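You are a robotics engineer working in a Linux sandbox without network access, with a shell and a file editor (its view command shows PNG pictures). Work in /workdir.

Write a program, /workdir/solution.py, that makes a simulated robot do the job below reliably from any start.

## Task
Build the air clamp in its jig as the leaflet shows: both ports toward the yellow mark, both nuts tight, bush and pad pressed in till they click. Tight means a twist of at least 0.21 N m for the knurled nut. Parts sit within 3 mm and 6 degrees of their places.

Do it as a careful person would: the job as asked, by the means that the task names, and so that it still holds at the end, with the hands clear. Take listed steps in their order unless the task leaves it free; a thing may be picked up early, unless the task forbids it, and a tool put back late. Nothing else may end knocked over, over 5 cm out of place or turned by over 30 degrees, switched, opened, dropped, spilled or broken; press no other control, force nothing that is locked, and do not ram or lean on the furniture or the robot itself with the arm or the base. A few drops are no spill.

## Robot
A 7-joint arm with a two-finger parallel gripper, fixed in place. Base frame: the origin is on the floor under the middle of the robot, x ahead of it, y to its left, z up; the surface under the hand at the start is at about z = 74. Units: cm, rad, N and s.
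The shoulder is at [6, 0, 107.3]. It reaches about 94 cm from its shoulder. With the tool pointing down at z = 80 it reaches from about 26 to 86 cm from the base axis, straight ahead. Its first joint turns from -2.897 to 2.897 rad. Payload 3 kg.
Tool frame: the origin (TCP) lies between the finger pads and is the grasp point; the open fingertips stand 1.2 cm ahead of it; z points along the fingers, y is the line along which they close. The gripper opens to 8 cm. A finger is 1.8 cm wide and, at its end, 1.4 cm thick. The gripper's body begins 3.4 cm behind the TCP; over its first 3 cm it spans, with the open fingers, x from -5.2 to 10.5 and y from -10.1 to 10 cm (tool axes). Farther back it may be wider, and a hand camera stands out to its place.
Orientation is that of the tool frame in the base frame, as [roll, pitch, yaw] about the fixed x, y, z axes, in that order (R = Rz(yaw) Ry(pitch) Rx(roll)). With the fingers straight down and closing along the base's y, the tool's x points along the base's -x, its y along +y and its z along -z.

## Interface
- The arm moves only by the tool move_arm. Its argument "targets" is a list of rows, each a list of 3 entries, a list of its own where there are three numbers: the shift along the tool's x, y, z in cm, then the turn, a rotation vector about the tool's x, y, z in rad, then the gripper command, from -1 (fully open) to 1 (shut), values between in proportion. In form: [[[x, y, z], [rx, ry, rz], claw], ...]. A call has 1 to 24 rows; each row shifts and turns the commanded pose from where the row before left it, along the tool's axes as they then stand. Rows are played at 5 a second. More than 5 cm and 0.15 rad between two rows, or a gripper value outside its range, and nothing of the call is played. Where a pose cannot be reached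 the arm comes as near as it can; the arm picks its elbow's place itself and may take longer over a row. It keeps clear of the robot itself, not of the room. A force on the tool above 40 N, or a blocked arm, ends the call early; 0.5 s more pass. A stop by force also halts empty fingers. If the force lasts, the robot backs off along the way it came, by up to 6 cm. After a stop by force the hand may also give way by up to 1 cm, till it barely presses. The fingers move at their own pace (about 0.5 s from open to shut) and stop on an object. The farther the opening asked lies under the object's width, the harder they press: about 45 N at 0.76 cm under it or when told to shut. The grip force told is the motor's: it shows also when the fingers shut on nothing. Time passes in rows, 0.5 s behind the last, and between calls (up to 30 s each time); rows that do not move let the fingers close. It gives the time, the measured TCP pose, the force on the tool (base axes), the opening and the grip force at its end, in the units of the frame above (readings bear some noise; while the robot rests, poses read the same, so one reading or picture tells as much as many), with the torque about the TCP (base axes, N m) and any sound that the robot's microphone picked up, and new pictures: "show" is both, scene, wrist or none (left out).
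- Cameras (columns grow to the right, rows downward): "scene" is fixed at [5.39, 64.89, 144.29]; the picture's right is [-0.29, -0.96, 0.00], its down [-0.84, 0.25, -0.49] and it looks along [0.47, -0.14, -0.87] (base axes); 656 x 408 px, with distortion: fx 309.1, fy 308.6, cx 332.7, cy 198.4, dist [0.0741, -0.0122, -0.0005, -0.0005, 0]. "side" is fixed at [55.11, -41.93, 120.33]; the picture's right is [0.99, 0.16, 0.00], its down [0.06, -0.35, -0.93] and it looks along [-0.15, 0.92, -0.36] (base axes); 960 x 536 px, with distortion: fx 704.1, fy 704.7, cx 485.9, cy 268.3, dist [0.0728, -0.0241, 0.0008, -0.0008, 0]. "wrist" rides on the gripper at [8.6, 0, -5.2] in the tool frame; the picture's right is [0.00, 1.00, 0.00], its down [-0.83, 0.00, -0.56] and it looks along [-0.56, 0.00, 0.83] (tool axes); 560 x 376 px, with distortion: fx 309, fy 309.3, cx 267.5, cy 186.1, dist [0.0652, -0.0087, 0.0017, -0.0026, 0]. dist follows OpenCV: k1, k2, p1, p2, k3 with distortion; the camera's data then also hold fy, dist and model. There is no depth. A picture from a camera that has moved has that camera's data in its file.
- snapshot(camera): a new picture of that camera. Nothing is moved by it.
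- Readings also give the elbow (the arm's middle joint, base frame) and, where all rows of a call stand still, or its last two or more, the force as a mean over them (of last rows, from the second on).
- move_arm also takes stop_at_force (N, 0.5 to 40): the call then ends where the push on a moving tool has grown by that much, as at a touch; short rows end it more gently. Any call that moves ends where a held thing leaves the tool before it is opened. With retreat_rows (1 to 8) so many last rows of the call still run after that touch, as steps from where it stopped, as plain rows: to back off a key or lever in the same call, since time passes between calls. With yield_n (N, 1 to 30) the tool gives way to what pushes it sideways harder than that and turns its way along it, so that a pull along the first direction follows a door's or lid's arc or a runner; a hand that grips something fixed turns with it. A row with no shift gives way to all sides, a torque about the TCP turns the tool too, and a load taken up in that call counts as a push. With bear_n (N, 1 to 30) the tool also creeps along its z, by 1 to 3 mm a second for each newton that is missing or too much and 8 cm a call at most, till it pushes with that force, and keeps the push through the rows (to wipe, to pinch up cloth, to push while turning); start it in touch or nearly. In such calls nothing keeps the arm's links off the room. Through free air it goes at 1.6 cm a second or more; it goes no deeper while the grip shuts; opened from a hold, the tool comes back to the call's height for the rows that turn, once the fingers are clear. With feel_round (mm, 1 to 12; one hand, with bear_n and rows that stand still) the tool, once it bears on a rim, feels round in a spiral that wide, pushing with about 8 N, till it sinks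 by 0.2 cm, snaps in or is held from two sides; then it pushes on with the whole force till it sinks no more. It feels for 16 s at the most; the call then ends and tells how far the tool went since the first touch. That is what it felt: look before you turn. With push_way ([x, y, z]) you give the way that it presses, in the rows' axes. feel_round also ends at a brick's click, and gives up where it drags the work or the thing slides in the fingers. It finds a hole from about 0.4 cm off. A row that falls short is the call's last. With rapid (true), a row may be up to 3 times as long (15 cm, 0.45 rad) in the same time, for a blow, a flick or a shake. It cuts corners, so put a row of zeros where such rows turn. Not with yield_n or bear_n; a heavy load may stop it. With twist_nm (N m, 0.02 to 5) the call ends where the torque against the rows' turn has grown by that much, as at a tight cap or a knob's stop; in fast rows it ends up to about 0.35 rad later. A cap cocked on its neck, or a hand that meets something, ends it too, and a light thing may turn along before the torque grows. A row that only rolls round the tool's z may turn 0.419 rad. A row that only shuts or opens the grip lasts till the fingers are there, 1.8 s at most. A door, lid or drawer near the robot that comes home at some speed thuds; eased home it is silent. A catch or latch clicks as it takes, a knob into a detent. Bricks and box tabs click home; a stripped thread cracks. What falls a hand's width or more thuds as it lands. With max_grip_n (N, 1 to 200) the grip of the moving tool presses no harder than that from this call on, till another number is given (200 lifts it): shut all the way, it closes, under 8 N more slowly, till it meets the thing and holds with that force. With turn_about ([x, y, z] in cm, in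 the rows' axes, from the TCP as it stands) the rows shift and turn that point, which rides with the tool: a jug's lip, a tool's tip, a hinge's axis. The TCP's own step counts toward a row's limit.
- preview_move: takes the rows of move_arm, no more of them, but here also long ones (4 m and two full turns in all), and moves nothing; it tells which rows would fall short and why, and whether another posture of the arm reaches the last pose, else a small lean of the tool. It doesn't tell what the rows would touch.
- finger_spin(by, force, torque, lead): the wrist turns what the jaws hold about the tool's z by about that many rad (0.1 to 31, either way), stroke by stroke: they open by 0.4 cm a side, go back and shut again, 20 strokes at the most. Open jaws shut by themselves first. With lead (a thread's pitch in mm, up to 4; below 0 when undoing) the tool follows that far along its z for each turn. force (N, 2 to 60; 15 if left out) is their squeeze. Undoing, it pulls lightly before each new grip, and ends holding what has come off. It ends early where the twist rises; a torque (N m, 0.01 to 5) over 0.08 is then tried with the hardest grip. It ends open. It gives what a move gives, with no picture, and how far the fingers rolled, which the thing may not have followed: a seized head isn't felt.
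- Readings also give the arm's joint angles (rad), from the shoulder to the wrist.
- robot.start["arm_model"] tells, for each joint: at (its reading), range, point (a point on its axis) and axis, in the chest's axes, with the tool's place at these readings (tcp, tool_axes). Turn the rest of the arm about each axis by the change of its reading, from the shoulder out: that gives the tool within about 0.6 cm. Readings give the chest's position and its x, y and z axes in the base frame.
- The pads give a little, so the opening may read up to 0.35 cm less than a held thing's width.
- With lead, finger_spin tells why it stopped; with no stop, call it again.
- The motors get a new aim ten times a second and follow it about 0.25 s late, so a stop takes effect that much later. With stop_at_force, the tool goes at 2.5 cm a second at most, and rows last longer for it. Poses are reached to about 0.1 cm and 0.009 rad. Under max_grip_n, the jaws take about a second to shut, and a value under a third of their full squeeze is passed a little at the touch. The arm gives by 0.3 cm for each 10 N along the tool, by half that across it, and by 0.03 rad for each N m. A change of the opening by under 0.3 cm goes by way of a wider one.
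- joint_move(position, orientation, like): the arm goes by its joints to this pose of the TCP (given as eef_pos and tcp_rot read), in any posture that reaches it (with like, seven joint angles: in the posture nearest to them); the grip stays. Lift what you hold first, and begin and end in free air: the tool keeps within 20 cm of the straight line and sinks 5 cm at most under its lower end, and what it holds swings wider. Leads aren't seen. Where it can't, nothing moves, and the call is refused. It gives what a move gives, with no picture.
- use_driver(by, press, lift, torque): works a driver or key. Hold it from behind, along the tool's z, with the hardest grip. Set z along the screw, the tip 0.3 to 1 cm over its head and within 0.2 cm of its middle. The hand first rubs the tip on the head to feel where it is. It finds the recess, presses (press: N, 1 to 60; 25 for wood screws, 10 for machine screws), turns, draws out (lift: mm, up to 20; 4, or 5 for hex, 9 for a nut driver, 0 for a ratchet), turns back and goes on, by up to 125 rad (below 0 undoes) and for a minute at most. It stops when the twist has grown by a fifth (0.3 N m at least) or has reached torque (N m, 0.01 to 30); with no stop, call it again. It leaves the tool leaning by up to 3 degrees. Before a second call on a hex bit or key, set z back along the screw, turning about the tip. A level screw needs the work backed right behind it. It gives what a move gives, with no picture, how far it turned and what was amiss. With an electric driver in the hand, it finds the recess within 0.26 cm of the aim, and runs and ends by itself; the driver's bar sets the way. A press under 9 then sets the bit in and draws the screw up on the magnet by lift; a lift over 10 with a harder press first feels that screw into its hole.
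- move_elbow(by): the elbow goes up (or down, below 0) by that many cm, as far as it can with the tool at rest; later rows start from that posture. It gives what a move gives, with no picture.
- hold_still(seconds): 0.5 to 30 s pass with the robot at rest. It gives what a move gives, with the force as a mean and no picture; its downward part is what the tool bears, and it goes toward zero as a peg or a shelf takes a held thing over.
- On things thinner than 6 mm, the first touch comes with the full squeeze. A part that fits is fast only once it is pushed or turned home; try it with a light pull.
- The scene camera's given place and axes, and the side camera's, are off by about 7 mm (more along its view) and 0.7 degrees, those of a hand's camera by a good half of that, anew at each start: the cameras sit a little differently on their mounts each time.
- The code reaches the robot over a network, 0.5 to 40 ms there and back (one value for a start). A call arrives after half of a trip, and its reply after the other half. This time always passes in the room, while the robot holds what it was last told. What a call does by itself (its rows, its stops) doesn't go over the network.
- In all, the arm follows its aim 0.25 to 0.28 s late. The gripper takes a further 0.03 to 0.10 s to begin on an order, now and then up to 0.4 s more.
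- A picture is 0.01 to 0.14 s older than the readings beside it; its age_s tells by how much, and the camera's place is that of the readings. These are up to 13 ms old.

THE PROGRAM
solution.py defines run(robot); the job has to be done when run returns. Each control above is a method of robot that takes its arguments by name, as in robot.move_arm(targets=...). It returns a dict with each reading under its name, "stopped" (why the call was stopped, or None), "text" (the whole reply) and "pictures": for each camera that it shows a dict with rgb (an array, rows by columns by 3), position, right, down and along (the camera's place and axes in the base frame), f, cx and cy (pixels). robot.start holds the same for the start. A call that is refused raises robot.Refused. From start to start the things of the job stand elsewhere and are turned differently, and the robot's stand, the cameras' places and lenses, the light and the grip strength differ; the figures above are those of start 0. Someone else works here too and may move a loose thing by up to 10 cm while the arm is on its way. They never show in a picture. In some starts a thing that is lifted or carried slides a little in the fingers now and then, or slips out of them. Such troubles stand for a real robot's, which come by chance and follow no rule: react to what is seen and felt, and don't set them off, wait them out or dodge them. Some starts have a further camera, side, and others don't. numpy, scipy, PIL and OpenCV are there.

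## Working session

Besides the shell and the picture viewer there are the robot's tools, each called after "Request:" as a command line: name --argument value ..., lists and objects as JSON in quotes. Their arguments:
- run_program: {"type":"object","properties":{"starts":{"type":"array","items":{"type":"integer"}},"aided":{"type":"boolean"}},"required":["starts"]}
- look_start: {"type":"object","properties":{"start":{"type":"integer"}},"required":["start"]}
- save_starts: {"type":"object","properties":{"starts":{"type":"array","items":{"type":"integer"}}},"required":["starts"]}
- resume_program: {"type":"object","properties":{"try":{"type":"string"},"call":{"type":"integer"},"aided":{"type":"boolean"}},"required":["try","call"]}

Start 0 reads:
t: 0.0
eef_pos: [24.63, 31.75, 103.11]
tcp_rot: [3.142, 0.0, -3.142]
ft_force: [-0.9, -0.1, 0.3]
moment: [-0.01, 0.01, -0.03]
opening: 8.01
grasp_force: 0.1
joint angles: [1.025, -0.51, 0.016, 2.688, 0.009, 0.965, 1.033]
elbow: [1.65, -6.94, 139.07]
chest position: [-0.0, -0.0, 107.3]
chest axes: [[1.0, -0.0002, 0.0], [0.0002, 1.0, 0.0], [0.0, 0.0, 1.0]]
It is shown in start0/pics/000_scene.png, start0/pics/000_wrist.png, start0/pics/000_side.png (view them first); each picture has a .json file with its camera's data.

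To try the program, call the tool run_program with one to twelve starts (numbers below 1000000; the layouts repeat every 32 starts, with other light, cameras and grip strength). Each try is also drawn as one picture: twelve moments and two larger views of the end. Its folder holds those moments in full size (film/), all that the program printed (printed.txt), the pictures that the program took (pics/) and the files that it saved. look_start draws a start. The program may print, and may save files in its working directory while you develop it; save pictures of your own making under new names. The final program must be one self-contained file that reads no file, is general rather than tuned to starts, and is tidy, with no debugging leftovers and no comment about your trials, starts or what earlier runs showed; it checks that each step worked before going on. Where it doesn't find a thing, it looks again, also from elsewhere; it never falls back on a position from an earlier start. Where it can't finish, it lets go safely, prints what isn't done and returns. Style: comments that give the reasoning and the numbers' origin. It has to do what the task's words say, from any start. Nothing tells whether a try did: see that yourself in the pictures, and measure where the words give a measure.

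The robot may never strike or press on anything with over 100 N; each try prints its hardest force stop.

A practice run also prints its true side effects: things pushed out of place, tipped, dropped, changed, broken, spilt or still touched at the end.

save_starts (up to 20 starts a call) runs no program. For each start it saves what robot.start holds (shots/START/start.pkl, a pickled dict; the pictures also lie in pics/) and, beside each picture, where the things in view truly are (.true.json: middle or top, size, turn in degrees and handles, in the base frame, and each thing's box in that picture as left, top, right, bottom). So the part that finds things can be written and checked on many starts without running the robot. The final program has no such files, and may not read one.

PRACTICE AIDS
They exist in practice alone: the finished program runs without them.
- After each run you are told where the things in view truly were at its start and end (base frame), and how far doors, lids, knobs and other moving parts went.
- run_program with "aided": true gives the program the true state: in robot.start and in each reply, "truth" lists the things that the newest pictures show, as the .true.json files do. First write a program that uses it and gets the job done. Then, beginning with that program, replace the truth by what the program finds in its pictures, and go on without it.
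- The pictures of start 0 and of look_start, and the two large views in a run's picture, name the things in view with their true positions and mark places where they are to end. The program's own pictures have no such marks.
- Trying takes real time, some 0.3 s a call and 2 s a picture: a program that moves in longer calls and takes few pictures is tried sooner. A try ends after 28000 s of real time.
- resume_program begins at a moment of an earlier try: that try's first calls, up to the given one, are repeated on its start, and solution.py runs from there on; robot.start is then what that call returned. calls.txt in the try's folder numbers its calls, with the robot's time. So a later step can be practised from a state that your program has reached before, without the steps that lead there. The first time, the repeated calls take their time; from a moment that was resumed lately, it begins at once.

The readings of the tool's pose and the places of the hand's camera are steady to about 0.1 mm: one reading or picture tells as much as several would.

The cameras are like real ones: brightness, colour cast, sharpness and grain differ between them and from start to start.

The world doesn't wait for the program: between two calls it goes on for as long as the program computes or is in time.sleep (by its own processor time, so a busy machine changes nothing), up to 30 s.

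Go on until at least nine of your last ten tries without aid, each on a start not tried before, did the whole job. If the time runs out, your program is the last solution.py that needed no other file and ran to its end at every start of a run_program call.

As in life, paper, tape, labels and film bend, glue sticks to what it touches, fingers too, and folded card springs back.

```bash
cd /workdir; ls -laR . | head -50; nproc; free -g; python3 -c "import cv2, scipy, numpy; print(cv2.__version__, scipy.__version__, numpy.__version__)"; cat start0/pics/*.json
```

```text
.:
total 16
drwxr-xr-x  4 agent agent 4096 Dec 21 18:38 .
drwxr-xr-x 22 root  root  4096 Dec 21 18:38 ..
drwxr-xr-x  2 agent agent 4096 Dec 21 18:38 pics
drwxr-xr-x  3 agent agent 4096 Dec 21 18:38 start0

./pics:
total 8
drwxr-xr-x 2 agent agent 4096 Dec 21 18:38 .
drwxr-xr-x 4 agent agent 4096 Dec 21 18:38 ..

./start0:
total 12
drwxr-xr-x 3 agent agent 4096 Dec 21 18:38 .
drwxr-xr-x 4 agent agent 4096 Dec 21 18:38 ..
drwxr-xr-x 2 agent agent 4096 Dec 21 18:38 pics

./start0/pics:
total 1272
drwxr-xr-x 2 agent agent   4096 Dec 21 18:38 .
drwxr-xr-x 3 agent agent   4096 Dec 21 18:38 ..
-rw-r--r-- 1 agent agent    275 Jan  1  1970 000_scene.json
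-rw-r--r-- 1 agent agent 368977 Jan  1  1970 000_scene.png
-rw-r--r-- 1 agent agent    275 Jan  1  1970 000_side.json
-rw-r--r-- 1 agent agent 631464 Jan  1  1970 000_side.png
-rw-r--r-- 1 agent agent    273 Jan  1  1970 000_wrist.json
-rw-r--r-- 1 agent agent 273535 Jan  1  1970 000_wrist.png
2
               total        used        free      shared  buff/cache   available
Mem:               3           0           3           0           0           3
Swap:              0           0           0
4.12.0 1.16.1 2.3.5
{"position": [5.39, 64.89, 144.29], "right": [-0.2858, -0.9583, 0.0], "down": [-0.8356, 0.2492, -0.4895], "along": [0.4691, -0.1399, -0.872], "f": 309.1, "cx": 332.7, "cy": 198.4, "fy": 308.6, "dist": [0.0741, -0.0122, -0.0005, -0.0005, 0], "model": "radial", "age_s": 0.117}{"position": [55.11, -41.93, 120.33], "right": [0.9869, 0.1611, 0.0], "down": [0.0574, -0.3516, -0.9344], "along": [-0.1506, 0.9222, -0.3563], "f": 704.1, "cx": 485.9, "cy": 268.3, "fy": 704.7, "dist": [0.0728, -0.0241, 0.0008, -0.0008, 0], "model": "radial", "age_s": 0.129}{"position": [16.02, 31.66, 108.26], "right": [0.002, 1.0, -0.0001], "down": [0.8261, -0.0016, 0.5634], "along": [0.5634, -0.0013, -0.8261], "f": 309.0, "cx": 267.5, "cy": 186.1, "fy": 309.3, "dist": [0.0652, -0.0087, 0.0017, -0.0026, 0], "model": "radial", "age_s": 0.103}
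```

View /workdir/start0/pics/000_scene.png

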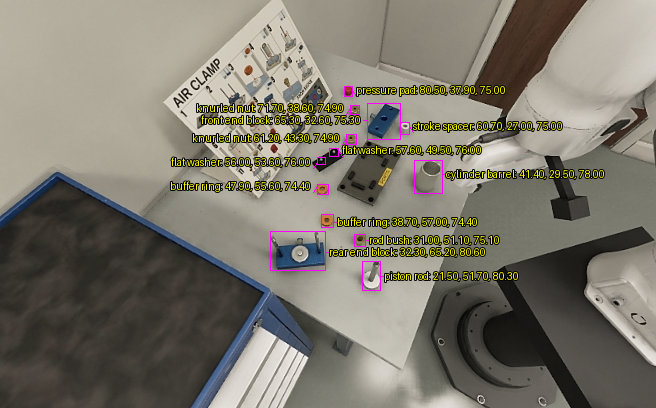

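View /workdir/start0/pics/000_wrist.png

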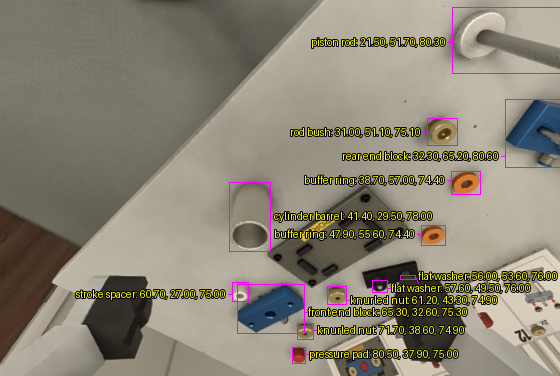

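View /workdir/start0/pics/000_side.png

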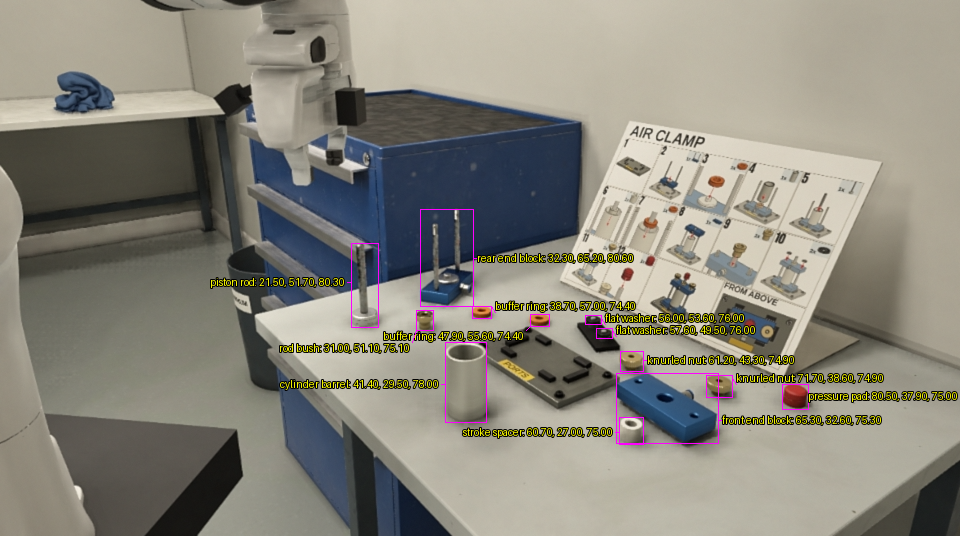

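Request:
save_starts --starts '[0,1,2,3,4,5,6,7,8,9,10,11,12,13,14,15,16,17,18,19]'

```text
shots/0: start.pkl, pics/000_scene.true.json, pics/000_wrist.true.json, pics/000_side.true.json
shots/1: start.pkl, pics/000_scene.true.json, pics/000_wrist.true.json, pics/000_side.true.json
shots/2: start.pkl, pics/000_scene.true.json, pics/000_wrist.true.json, pics/000_side.true.json
shots/3: start.pkl, pics/000_scene.true.json, pics/000_wrist.true.json, pics/000_side.true.json
shots/4: start.pkl, pics/000_scene.true.json, pics/000_wrist.true.json, pics/000_side.true.json
shots/5: start.pkl, pics/000_scene.true.json, pics/000_wrist.true.json, pics/000_side.true.json
shots/6: start.pkl, pics/000_scene.true.json, pics/000_wrist.true.json, pics/000_side.true.json
shots/7: start.pkl, pics/000_scene.true.json, pics/000_wrist.true.json, pics/000_side.true.json
shots/8: start.pkl, pics/000_scene.true.json, pics/000_wrist.true.json, pics/000_side.true.json
shots/9: start.pkl, pics/000_scene.true.json, pics/000_wrist.true.json, pics/000_side.true.json
shots/10: start.pkl, pics/000_scene.true.json, pics/000_wrist.true.json, pics/000_side.true.json
shots/11: start.pkl, pics/000_scene.true.json, pics/000_wrist.true.json, pics/000_side.true.json
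shots/12: start.pkl, pics/000_scene.true.json, pics/000_wrist.true.json, pics/000_side.true.json
shots/13: start.pkl, pics/000_scene.true.json, pics/000_wrist.true.json, pics/000_side.true.json
shots/14: start.pkl, pics/000_scene.true.json, pics/000_wrist.true.json, pics/000_side.true.json
shots/15: start.pkl, pics/000_scene.true.json, pics/000_wrist.true.json, pics/000_side.true.json
shots/16: start.pkl, pics/000_scene.true.json, pics/000_wrist.true.json, pics/000_side.true.json
shots/17: start.pkl, pics/000_scene.true.json, pics/000_wrist.true.json, pics/000_side.true.json
shots/18: start.pkl, pics/000_scene.true.json, pics/000_wrist.true.json, pics/000_side.true.json
shots/19: start.pkl, pics/000_scene.true.json, pics/000_wrist.true.json, pics/000_side.true.json
```

Request:
save_starts --starts '[20,21,22,23,24,25,26,27,28,29,30,31]'

```text
shots/20: start.pkl, pics/000_scene.true.json, pics/000_wrist.true.json, pics/000_side.true.json
shots/21: start.pkl, pics/000_scene.true.json, pics/000_wrist.true.json, pics/000_side.true.json
shots/22: start.pkl, pics/000_scene.true.json, pics/000_wrist.true.json, pics/000_side.true.json
shots/23: start.pkl, pics/000_scene.true.json, pics/000_wrist.true.json, pics/000_side.true.json
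shots/24: start.pkl, pics/000_scene.true.json, pics/000_wrist.true.json, pics/000_side.true.json
shots/25: start.pkl, pics/000_scene.true.json, pics/000_wrist.true.json, pics/000_side.true.json
shots/26: start.pkl, pics/000_scene.true.json, pics/000_wrist.true.json, pics/000_side.true.json
shots/27: start.pkl, pics/000_scene.true.json, pics/000_wrist.true.json, pics/000_side.true.json
shots/28: start.pkl, pics/000_scene.true.json, pics/000_wrist.true.json, pics/000_side.true.json
shots/29: start.pkl, pics/000_scene.true.json, pics/000_wrist.true.json, pics/000_side.true.json
shots/30: start.pkl, pics/000_scene.true.json, pics/000_wrist.true.json, pics/000_side.true.json
shots/31: start.pkl, pics/000_scene.true.json, pics/000_wrist.true.json, pics/000_side.true.json
```

```bash
cd /workdir; ls -R shots/0; cat shots/0/pics/000_side.true.json; python3 -c "
import pickle
d=pickle.load(open('shots/0/start.pkl','rb'))
for k,v in d.items():
    if k=='pictures':
        for c,p in v.items(): print(c,{a:(b.shape if a=='rgb' else b) for a,b in p.items()})
    else: print(k,v)
"
```

```text
shots/0:
pics
start.pkl

shots/0/pics:
000_scene.json
000_scene.png
000_scene.true.json
000_side.json
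000_side.png
000_side.true.json
000_wrist.json
000_wrist.png
000_wrist.true.json
{"time_s": 0.0, "things": [{"name": "rear end block", "centre": [32.3, 65.2, 80.6], "size": [11.0, 6.7, 13.2], "yaw": 78.0, "tilt": 0, "foot_top_z": [74.0, 87.2], "box": [420, 209, 473, 306]}, {"name": "buffer ring", "centre": [38.7, 57.0, 74.4], "size": [3.0, 3.0, 0.8], "yaw": 3.0, "tilt": 0, "foot_top_z": [74.0, 74.8], "box": [472, 306, 491, 318]}, {"name": "cylinder barrel", "centre": [41.4, 29.5, 78.0], "size": [4.7, 4.7, 8.0], "yaw": -158.0, "tilt": 0, "foot_top_z": [74.0, 82.0], "box": [445, 342, 486, 422]}, {"name": "piston rod", "centre": [21.5, 51.7, 80.3], "size": [3.9, 3.9, 12.6], "yaw": 136.0, "tilt": 0, "foot_top_z": [74.0, 86.6], "box": [351, 243, 378, 327]}, {"name": "stroke spacer", "centre": [60.7, 27.0, 75.0], "size": [2.4, 2.4, 2.0], "yaw": -82.0, "tilt": 0, "foot_top_z": [74.0, 76.0], "box": [619, 417, 643, 444]}, {"name": "buffer ring", "centre": [47.9, 55.6, 74.4], "size": [3.0, 3.0, 0.8], "yaw": 137.0, "tilt": 0, "foot_top_z": [74.0, 74.8], "box": [530, 314, 549, 326]}, {"name": "front end block", "centre": [65.3, 32.6, 75.3], "size": [11.0, 6.7, 2.6], "yaw": 131.0, "tilt": 0, "foot_top_z": [74.0, 76.6], "box": [616, 373, 718, 443]}, {"name": "flat washer", "centre": [56.0, 53.6, 76.0], "size": [2.3, 2.3, 0.4], "yaw": -69.0, "tilt": 0, "foot_top_z": [75.8, 76.2], "box": [585, 315, 601, 324]}, {"name": "flat washer", "centre": [57.6, 49.5, 76.0], "size": [2.3, 2.3, 0.4], "yaw": -69.0, "tilt": 0, "foot_top_z": [75.8, 76.2], "box": [596, 328, 612, 338]}, {"name": "rod bush", "centre": [31.0, 51.1, 75.1], "size": [2.6, 2.6, 2.3], "yaw": 93.0, "tilt": 0, "foot_top_z": [74.0, 76.3], "box": [416, 310, 433, 330]}, {"name": "pressure pad", "centre": [80.5, 37.9, 75.0], "size":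 [2.6, 2.6, 2.0], "yaw": 173.0, "tilt": 0, "foot_top_z": [74.0, 76.0], "box": [782, 384, 808, 409]}, {"name": "knurled nut", "centre": [61.2, 43.3, 74.9], "size": [3.0, 3.0, 1.8], "yaw": 20.0, "tilt": 0, "foot_top_z": [74.0, 75.8], "box": [620, 351, 643, 371]}, {"name": "knurled nut", "centre": [71.7, 38.6, 74.9], "size": [3.0, 3.0, 1.8], "yaw": 58.0, "tilt": 0, "foot_top_z": [74.0, 75.8], "box": [706, 375, 732, 397]}]}stopped None
text t: 0.0
eef_pos: [24.63, 31.75, 103.11]
tcp_rot: [3.142, 0.0, -3.142]
ft_force: [-0.9, -0.1, 0.3]
moment: [-0.01, 0.01, -0.03]
opening: 8.01
grasp_force: 0.1
joint angles: [1.025, -0.51, 0.016, 2.688, 0.009, 0.965, 1.033]
elbow: [1.65, -6.94, 139.07]
chest position: [-0.0, -0.0, 107.3]
chest axes: [[1.0, -0.0002, 0.0], [0.0002, 1.0, 0.0], [0.0, 0.0, 1.0]]
t 0.0
eef_pos [24.63, 31.75, 103.11]
tcp_rot [3.142, 0.0, -3.142]
ft_force [-0.9, -0.1, 0.3]
moment [-0.01, 0.01, -0.03]
opening 8.01
grasp_force 0.1
joint angles [1.025, -0.51, 0.016, 2.688, 0.009, 0.965, 1.033]
elbow [1.65, -6.94, 139.07]
chest position [-0.0, -0.0, 107.3]
chest axes [[1.0, -0.0002, 0.0], [0.0002, 1.0, 0.0], [0.0, 0.0, 1.0]]
scene {'position': array([  5.39,  64.89, 144.29]), 'right': array([-0.2858, -0.9583,  0.    ]), 'down': array([-0.8356,  0.2492, -0.4895]), 'along': array([ 0.4691, -0.1399, -0.872 ]), 'f': 309.1, 'cx': 332.7, 'cy': 198.4, 'fy': 308.6, 'dist': array([ 0.0741, -0.0122, -0.0005, -0.0005,  0.    ]), 'model': 'radial', 'age_s': 0.117, 'rgb': (408, 656, 3)}
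wrist {'position': array([ 16.02,  31.66, 108.26]), 'right': array([ 2.e-03,  1.e+00, -1.e-04]), 'down': array([ 0.8261, -0.0016,  0.5634]), 'along': array([ 0.5634, -0.0013, -0.8261]), 'f': 309.0, 'cx': 267.5, 'cy': 186.1, 'fy': 309.3, 'dist': array([ 0.0652, -0.0087,  0.0017, -0.0026,  0.    ]), 'model': 'radial', 'age_s': 0.103, 'rgb': (376, 560, 3)}
side {'position': array([ 55.11, -41.93, 120.33]), 'right': array([0.9869, 0.1611, 0.    ]), 'down': array([ 0.0574, -0.3516, -0.9344]), 'along': array([-0.1506,  0.9222, -0.3563]), 'f': 704.1, 'cx': 485.9, 'cy': 268.3, 'fy': 704.7, 'dist': array([ 0.0728, -0.0241,  0.0008, -0.0008,  0.    ]), 'model': 'radial', 'age_s': 0.129, 'rgb': (536, 960, 3)}
arm_model {'at': [1.02433, -0.51033, 0.01606, 2.68711, 0.0096, 0.96464, 1.03306], 'range': [[-2.86234, 2.86234], [-1.72788, 1.72788], [-2.86234, 2.86234], [0.10472, 3.03687], [-2.86234, 2.86234], [-0.57596, 3.12414], [-3.64774, 2.07694]], 'point': [[6.0, 0.0, 0.0], [6.0, 0.0, 0.0], [-2.02, -13.19, 27.57], [1.61, -6.97, 31.6], [20.12, 24.21, 16.51], [20.12, 24.21, 16.51], [24.63, 31.77, 5.81]], 'axis': [[0.0, 0.0, 1.0], [-0.8543, 0.5197, 0.0], [-0.2538, -0.4173, 0.8726], [-0.8615, 0.5077, -0.0078], [0.4211, 0.7058, -0.5697], [-0.8588, 0.5124, 0.0], [0.0, 0.0, -1.0]], 'slides': [False, False, False, False, False, False, False], 'tcp': [24.63, 31.77, -4.19], 'tool_axes': [[-1.0, 0.0003, 0.0], [0.0003, 1.0, 0.0], [0.0, 0.0, -1.0]]}
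```

```bash
cd /workdir; mkdir -p tmp; python3 -c "
import cv2, numpy as np, json
ims=[cv2.resize(cv2.imread(f'shots/{i}/pics/000_scene.png'),(492,306),interpolation=cv2.INTER_AREA) for i in range(32)]
for i,m in enumerate(ims): cv2.putText(m,str(i),(5,20),0,0.7,(0,0,255),2)
for k in range(2):
    cv2.imwrite(f'tmp/sc{k}.png',np.vstack([np.hstack(ims[k*16+r*4:k*16+r*4+4]) for r in range(4)]))
im=cv2.imread('shots/0/pics/000_side.png')
cv2.imwrite('tmp/leaf.png',cv2.resize(im[110:380,550:890],None,fx=4,fy=4,interpolation=cv2.INTER_CUBIC))
import pickle
for i in range(32):
    d=pickle.load(open(f'shots/{i}/start.pkl','rb'))
    print(i,d['eef_pos'],d['tcp_rot'],d['chest position'],[(c,p['rgb'].shape,p['position'],p['f']) for c,p in d['pictures'].items()])
"
```

```text
0 [24.63, 31.75, 103.11] [3.142, 0.0, -3.142] [-0.0, -0.0, 107.3] [('scene', (408, 656, 3), array([  5.39,  64.89, 144.29]), 309.1), ('wrist', (376, 560, 3), array([ 16.02,  31.66, 108.26]), 309.0), ('side', (536, 960, 3), array([ 55.11, -41.93, 120.33]), 704.1)]
1 [50.02, 4.03, 98.35] [3.142, 0.0, -3.141] [-0.0, 0.02, 107.3] [('scene', (408, 656, 3), array([ 22.33,  49.69, 128.32]), 251.8), ('wrist', (376, 560, 3), array([ 41.41,   4.12, 103.49]), 309.0), ('side', (536, 960, 3), array([-28.08,  61.27, 123.2 ]), 704.1)]
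2 [37.0, 9.34, 107.1] [-3.141, 0.0, -3.142] [-0.0, 0.01, 107.3] [('scene', (408, 656, 3), array([  5.52,  49.94, 144.37]), 340.9), ('wrist', (376, 560, 3), array([ 28.32,   9.28, 112.29]), 309.0), ('side', (536, 960, 3), array([ 63.12, -45.23, 123.23]), 647.6)]
3 [14.11, 47.44, 104.48] [3.141, 0.0, -3.142] [-0.0, -0.01, 107.29] [('scene', (408, 656, 3), array([ 39.63, -64.47, 144.5 ]), 317.6), ('wrist', (376, 560, 3), array([  5.41,  47.48, 109.64]), 309.0), ('side', (536, 960, 3), array([ 96.18, -67.  , 125.74]), 704.1)]
4 [39.84, 13.63, 101.68] [3.141, 0.0, 3.142] [0.01, 0.02, 107.31] [('scene', (408, 656, 3), array([ 22.29,  49.67, 128.32]), 250.8), ('wrist', (376, 560, 3), array([ 31.2 ,  13.69, 106.82]), 309.0), ('side', (536, 960, 3), array([-26.73,  39.31, 120.98]), 704.1)]
5 [45.01, 31.79, 101.04] [-3.141, 0.0, -3.142] [-0.01, 0.0, 107.29] [('scene', (408, 656, 3), array([  5.5 , -49.77, 144.39]), 297.4), ('wrist', (376, 560, 3), array([ 36.29,  31.78, 106.2 ]), 309.0), ('side', (536, 960, 3), array([105.82, -69.6 , 126.35]), 704.1)]
6 [17.3, 36.63, 101.83] [-3.141, 0.0, 3.142] [0.0, -0.0, 107.3] [('scene', (408, 656, 3), array([ 39.8 , -49.26, 144.71]), 264.5), ('wrist', (376, 560, 3), array([  8.59,  36.62, 107.  ]), 309.0), ('side', (536, 960, 3), array([ 84.86, -34.84, 111.79]), 704.1)]
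7 [49.67, 5.83, 102.37] [3.141, 0.0, -3.142] [0.03, -0.0, 107.29] [('scene', (408, 656, 3), array([ 39.73,  64.43, 128.21]), 213.7), ('wrist', (376, 560, 3), array([ 40.97,   5.92, 107.52]), 309.0), ('side', (536, 960, 3), array([-42.1 ,  35.8 , 109.67]), 704.1)]
8 [43.65, 6.68, 100.48] [-3.142, 0.0, 3.142] [0.01, 0.01, 107.29] [('scene', (408, 656, 3), array([ 22.27,  49.87, 144.24]), 245.8), ('wrist', (376, 560, 3), array([ 35.06,   6.77, 105.66]), 309.0), ('side', (536, 960, 3), array([ 92.58, -31.01, 111.4 ]), 704.1)]
9 [37.05, 17.26, 100.18] [3.141, 0.0, -3.142] [0.01, 0.01, 107.29] [('scene', (408, 656, 3), array([  5.6 ,  65.05, 144.45]), 248.6), ('wrist', (376, 560, 3), array([ 28.29,  17.29, 105.37]), 309.0), ('side', (536, 960, 3), array([ 49.11, -80.42, 119.49]), 704.1)]
10 [42.38, 12.0, 106.31] [-3.141, 0.0, 3.142] [-0.01, -0.01, 107.29] [('scene', (408, 656, 3), array([ 22.57, -64.42, 128.92]), 240.4), ('wrist', (376, 560, 3), array([ 33.65,  12.01, 111.49]), 309.0), ('side', (536, 960, 3), array([-29.33,  70.31, 121.57]), 632.5)]
11 [36.56, 42.38, 108.6] [-3.142, 0.0, -3.141] [0.01, -0.0, 107.3] [('scene', (408, 656, 3), array([ 21.92,  64.78, 144.22]), 323.3), ('wrist', (376, 560, 3), array([ 28.  ,  42.29, 113.77]), 309.0), ('side', (536, 960, 3), array([-67.32,  58.42, 117.78]), 704.1)]
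12 [53.46, -5.12, 101.48] [3.142, 0.0, -3.141] [0.01, 0.0, 107.3] [('scene', (408, 656, 3), array([ 40.37,  49.77, 144.31]), 213.7), ('wrist', (376, 560, 3), array([ 44.87,  -5.22, 106.62]), 309.0), ('side', (536, 960, 3), array([ 62.65, -50.31, 110.9 ]), 704.1)]
13 [44.01, 29.5, 105.68] [-3.142, 0.0, 3.142] [0.0, 0.02, 107.3] [('scene', (408, 656, 3), array([  5.41,  49.76, 128.33]), 215.8), ('wrist', (376, 560, 3), array([ 35.3 ,  29.47, 110.86]), 309.0), ('side', (536, 960, 3), array([-37.64,  69.78, 124.74]), 704.1)]
14 [12.94, 36.71, 98.24] [-3.142, 0.0, -3.142] [0.0, 0.01, 107.3] [('scene', (408, 656, 3), array([ 40.01, -64.23, 144.75]), 248.5), ('wrist', (376, 560, 3), array([  4.31,  36.79, 103.38]), 309.0), ('side', (536, 960, 3), array([ 79.62, -37.38, 109.25]), 668.6)]
15 [43.9, 8.17, 106.78] [-3.141, 0.0, -3.141] [-0.02, 0.02, 107.31] [('scene', (408, 656, 3), array([  5.61,  49.88, 128.47]), 288.7), ('wrist', (376, 560, 3), array([ 35.29,   8.1 , 111.95]), 309.0), ('side', (536, 960, 3), array([-35.44,  51.83, 121.71]), 704.1)]
16 [47.95, 4.56, 107.36] [-3.141, 0.0, 3.142] [-0.01, -0.0, 107.32] [('scene', (408, 656, 3), array([ 22.27,  64.63, 144.33]), 276.9), ('wrist', (376, 560, 3), array([ 39.38,   4.6 , 112.53]), 309.0), ('side', (536, 960, 3), array([-33.03,  28.12, 115.9 ]), 704.1)]
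17 [4.01, 38.92, 105.99] [-3.142, 0.0, -3.141] [-0.0, 0.02, 107.3] [('scene', (408, 656, 3), array([ 39.65,  64.62, 128.37]), 242.2), ('wrist', (376, 560, 3), array([ -4.76,  38.93, 111.13]), 309.0), ('side', (536, 960, 3), array([ 64.38, -34.43, 117.96]), 622.6)]
18 [51.08, 6.56, 98.86] [3.141, 0.0, -3.141] [0.01, 0.0, 107.29] [('scene', (408, 656, 3), array([  5.49,  49.8 , 144.38]), 267.5), ('wrist', (376, 560, 3), array([ 42.45,   6.48, 104.03]), 309.0), ('side', (536, 960, 3), array([ 83.06, -47.86, 111.96]), 684.5)]
19 [45.37, 5.85, 102.04] [3.141, 0.0, -3.142] [0.01, -0.01, 107.32] [('scene', (408, 656, 3), array([  5.61,  50.03, 128.46]), 249.6), ('wrist', (376, 560, 3), array([ 36.71,   5.96, 107.2 ]), 309.0), ('side', (536, 960, 3), array([ 77.42, -51.29, 111.36]), 704.1)]
20 [21.66, 50.05, 102.12] [3.142, 0.0, -3.141] [0.02, 0.01, 107.29] [('scene', (408, 656, 3), array([ 39.99, -64.36, 144.49]), 319.2), ('wrist', (376, 560, 3), array([ 12.95,  49.98, 107.29]), 309.0), ('side', (536, 960, 3), array([ 68.93, -41.38, 107.56]), 704.1)]
21 [46.44, 30.09, 102.74] [3.142, 0.0, 3.141] [-0.01, -0.01, 107.28] [('scene', (408, 656, 3), array([ 22.48,  65.05, 144.35]), 283.1), ('wrist', (376, 560, 3), array([ 37.71,  30.21, 107.92]), 309.0), ('side', (536, 960, 3), array([ 60.02, -38.66, 121.41]), 704.1)]
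22 [48.0, 7.09, 106.81] [-3.141, 0.0, 3.142] [-0.01, -0.01, 107.3] [('scene', (408, 656, 3), array([ 39.96,  49.71, 144.24]), 241.1), ('wrist', (376, 560, 3), array([ 39.29,   7.12, 111.99]), 309.0), ('side', (536, 960, 3), array([-45.71,  43.22, 122.31]), 704.1)]
23 [46.89, 4.03, 104.99] [-3.142, 0.0, 3.141] [-0.01, -0.0, 107.31] [('scene', (408, 656, 3), array([ 22.55,  64.77, 128.44]), 233.2), ('wrist', (376, 560, 3), array([ 38.33,   4.04, 110.11]), 309.0), ('side', (536, 960, 3), array([ 79.14, -38.63, 108.64]), 675.8)]
24 [45.01, 31.92, 99.54] [3.142, 0.0, 3.141] [0.01, -0.01, 107.31] [('scene', (408, 656, 3), array([ 22.11,  64.56, 128.32]), 280.4), ('wrist', (376, 560, 3), array([ 36.36,  32.  , 104.7 ]), 309.0), ('side', (536, 960, 3), array([-34.66,  65.27, 117.21]), 682.1)]
25 [48.3, -4.73, 101.25] [3.142, 0.0, 3.141] [0.01, 0.01, 107.31] [('scene', (408, 656, 3), array([ 21.99,  64.42, 128.43]), 213.7), ('wrist', (376, 560, 3), array([ 39.57,  -4.78, 106.4 ]), 309.0), ('side', (536, 960, 3), array([104.4 , -74.06, 129.2 ]), 704.1)]
26 [19.77, 37.96, 108.79] [3.141, 0.0, 3.142] [0.01, -0.0, 107.32] [('scene', (408, 656, 3), array([ 39.89,  64.58, 128.31]), 213.7), ('wrist', (376, 560, 3), array([ 11.2 ,  37.98, 113.97]), 309.0), ('side', (536, 960, 3), array([ 91.83, -35.23, 119.85]), 688.8)]
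27 [40.65, -5.3, 102.08] [-3.142, 0.0, -3.141] [-0.01, 0.01, 107.29] [('scene', (408, 656, 3), array([ 22.43,  49.76, 128.36]), 277.4), ('wrist', (376, 560, 3), array([ 31.97,  -5.34, 107.24]), 309.0), ('side', (536, 960, 3), array([-64.06,  49.23, 138.35]), 704.1)]
28 [51.78, 21.21, 99.69] [-3.141, 0.0, 3.141] [-0.01, 0.0, 107.31] [('scene', (408, 656, 3), array([  5.62,  65.19, 144.5 ]), 213.7), ('wrist', (376, 560, 3), array([ 43.15,  21.36, 104.81]), 309.0), ('side', (536, 960, 3), array([-26.17,  70.11, 107.73]), 667.5)]
29 [41.05, 11.39, 101.11] [3.141, 0.0, -3.141] [0.03, -0.0, 107.31] [('scene', (408, 656, 3), array([ 22.31,  64.59, 128.37]), 244.5), ('wrist', (376, 560, 3), array([ 32.45,  11.46, 106.27]), 309.0), ('side', (536, 960, 3), array([ 89.18, -73.06, 131.41]), 704.1)]
30 [39.12, 12.51, 104.81] [-3.141, 0.0, -3.141] [-0.01, -0.01, 107.29] [('scene', (408, 656, 3), array([  5.52,  49.89, 128.38]), 242.2), ('wrist', (376, 560, 3), array([ 30.46,  12.59, 110.  ]), 309.0), ('side', (536, 960, 3), array([ 87.6 , -18.18, 121.91]), 643.5)]
31 [50.92, 23.24, 98.21] [-3.141, 0.0, -3.141] [0.01, 0.01, 107.31] [('scene', (408, 656, 3), array([ 22.49, -49.67, 144.42]), 314.8), ('wrist', (376, 560, 3), array([ 42.22,  23.17, 103.37]), 309.0), ('side', (536, 960, 3), array([ 37.15, -94.09, 121.88]), 670.2)]
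```

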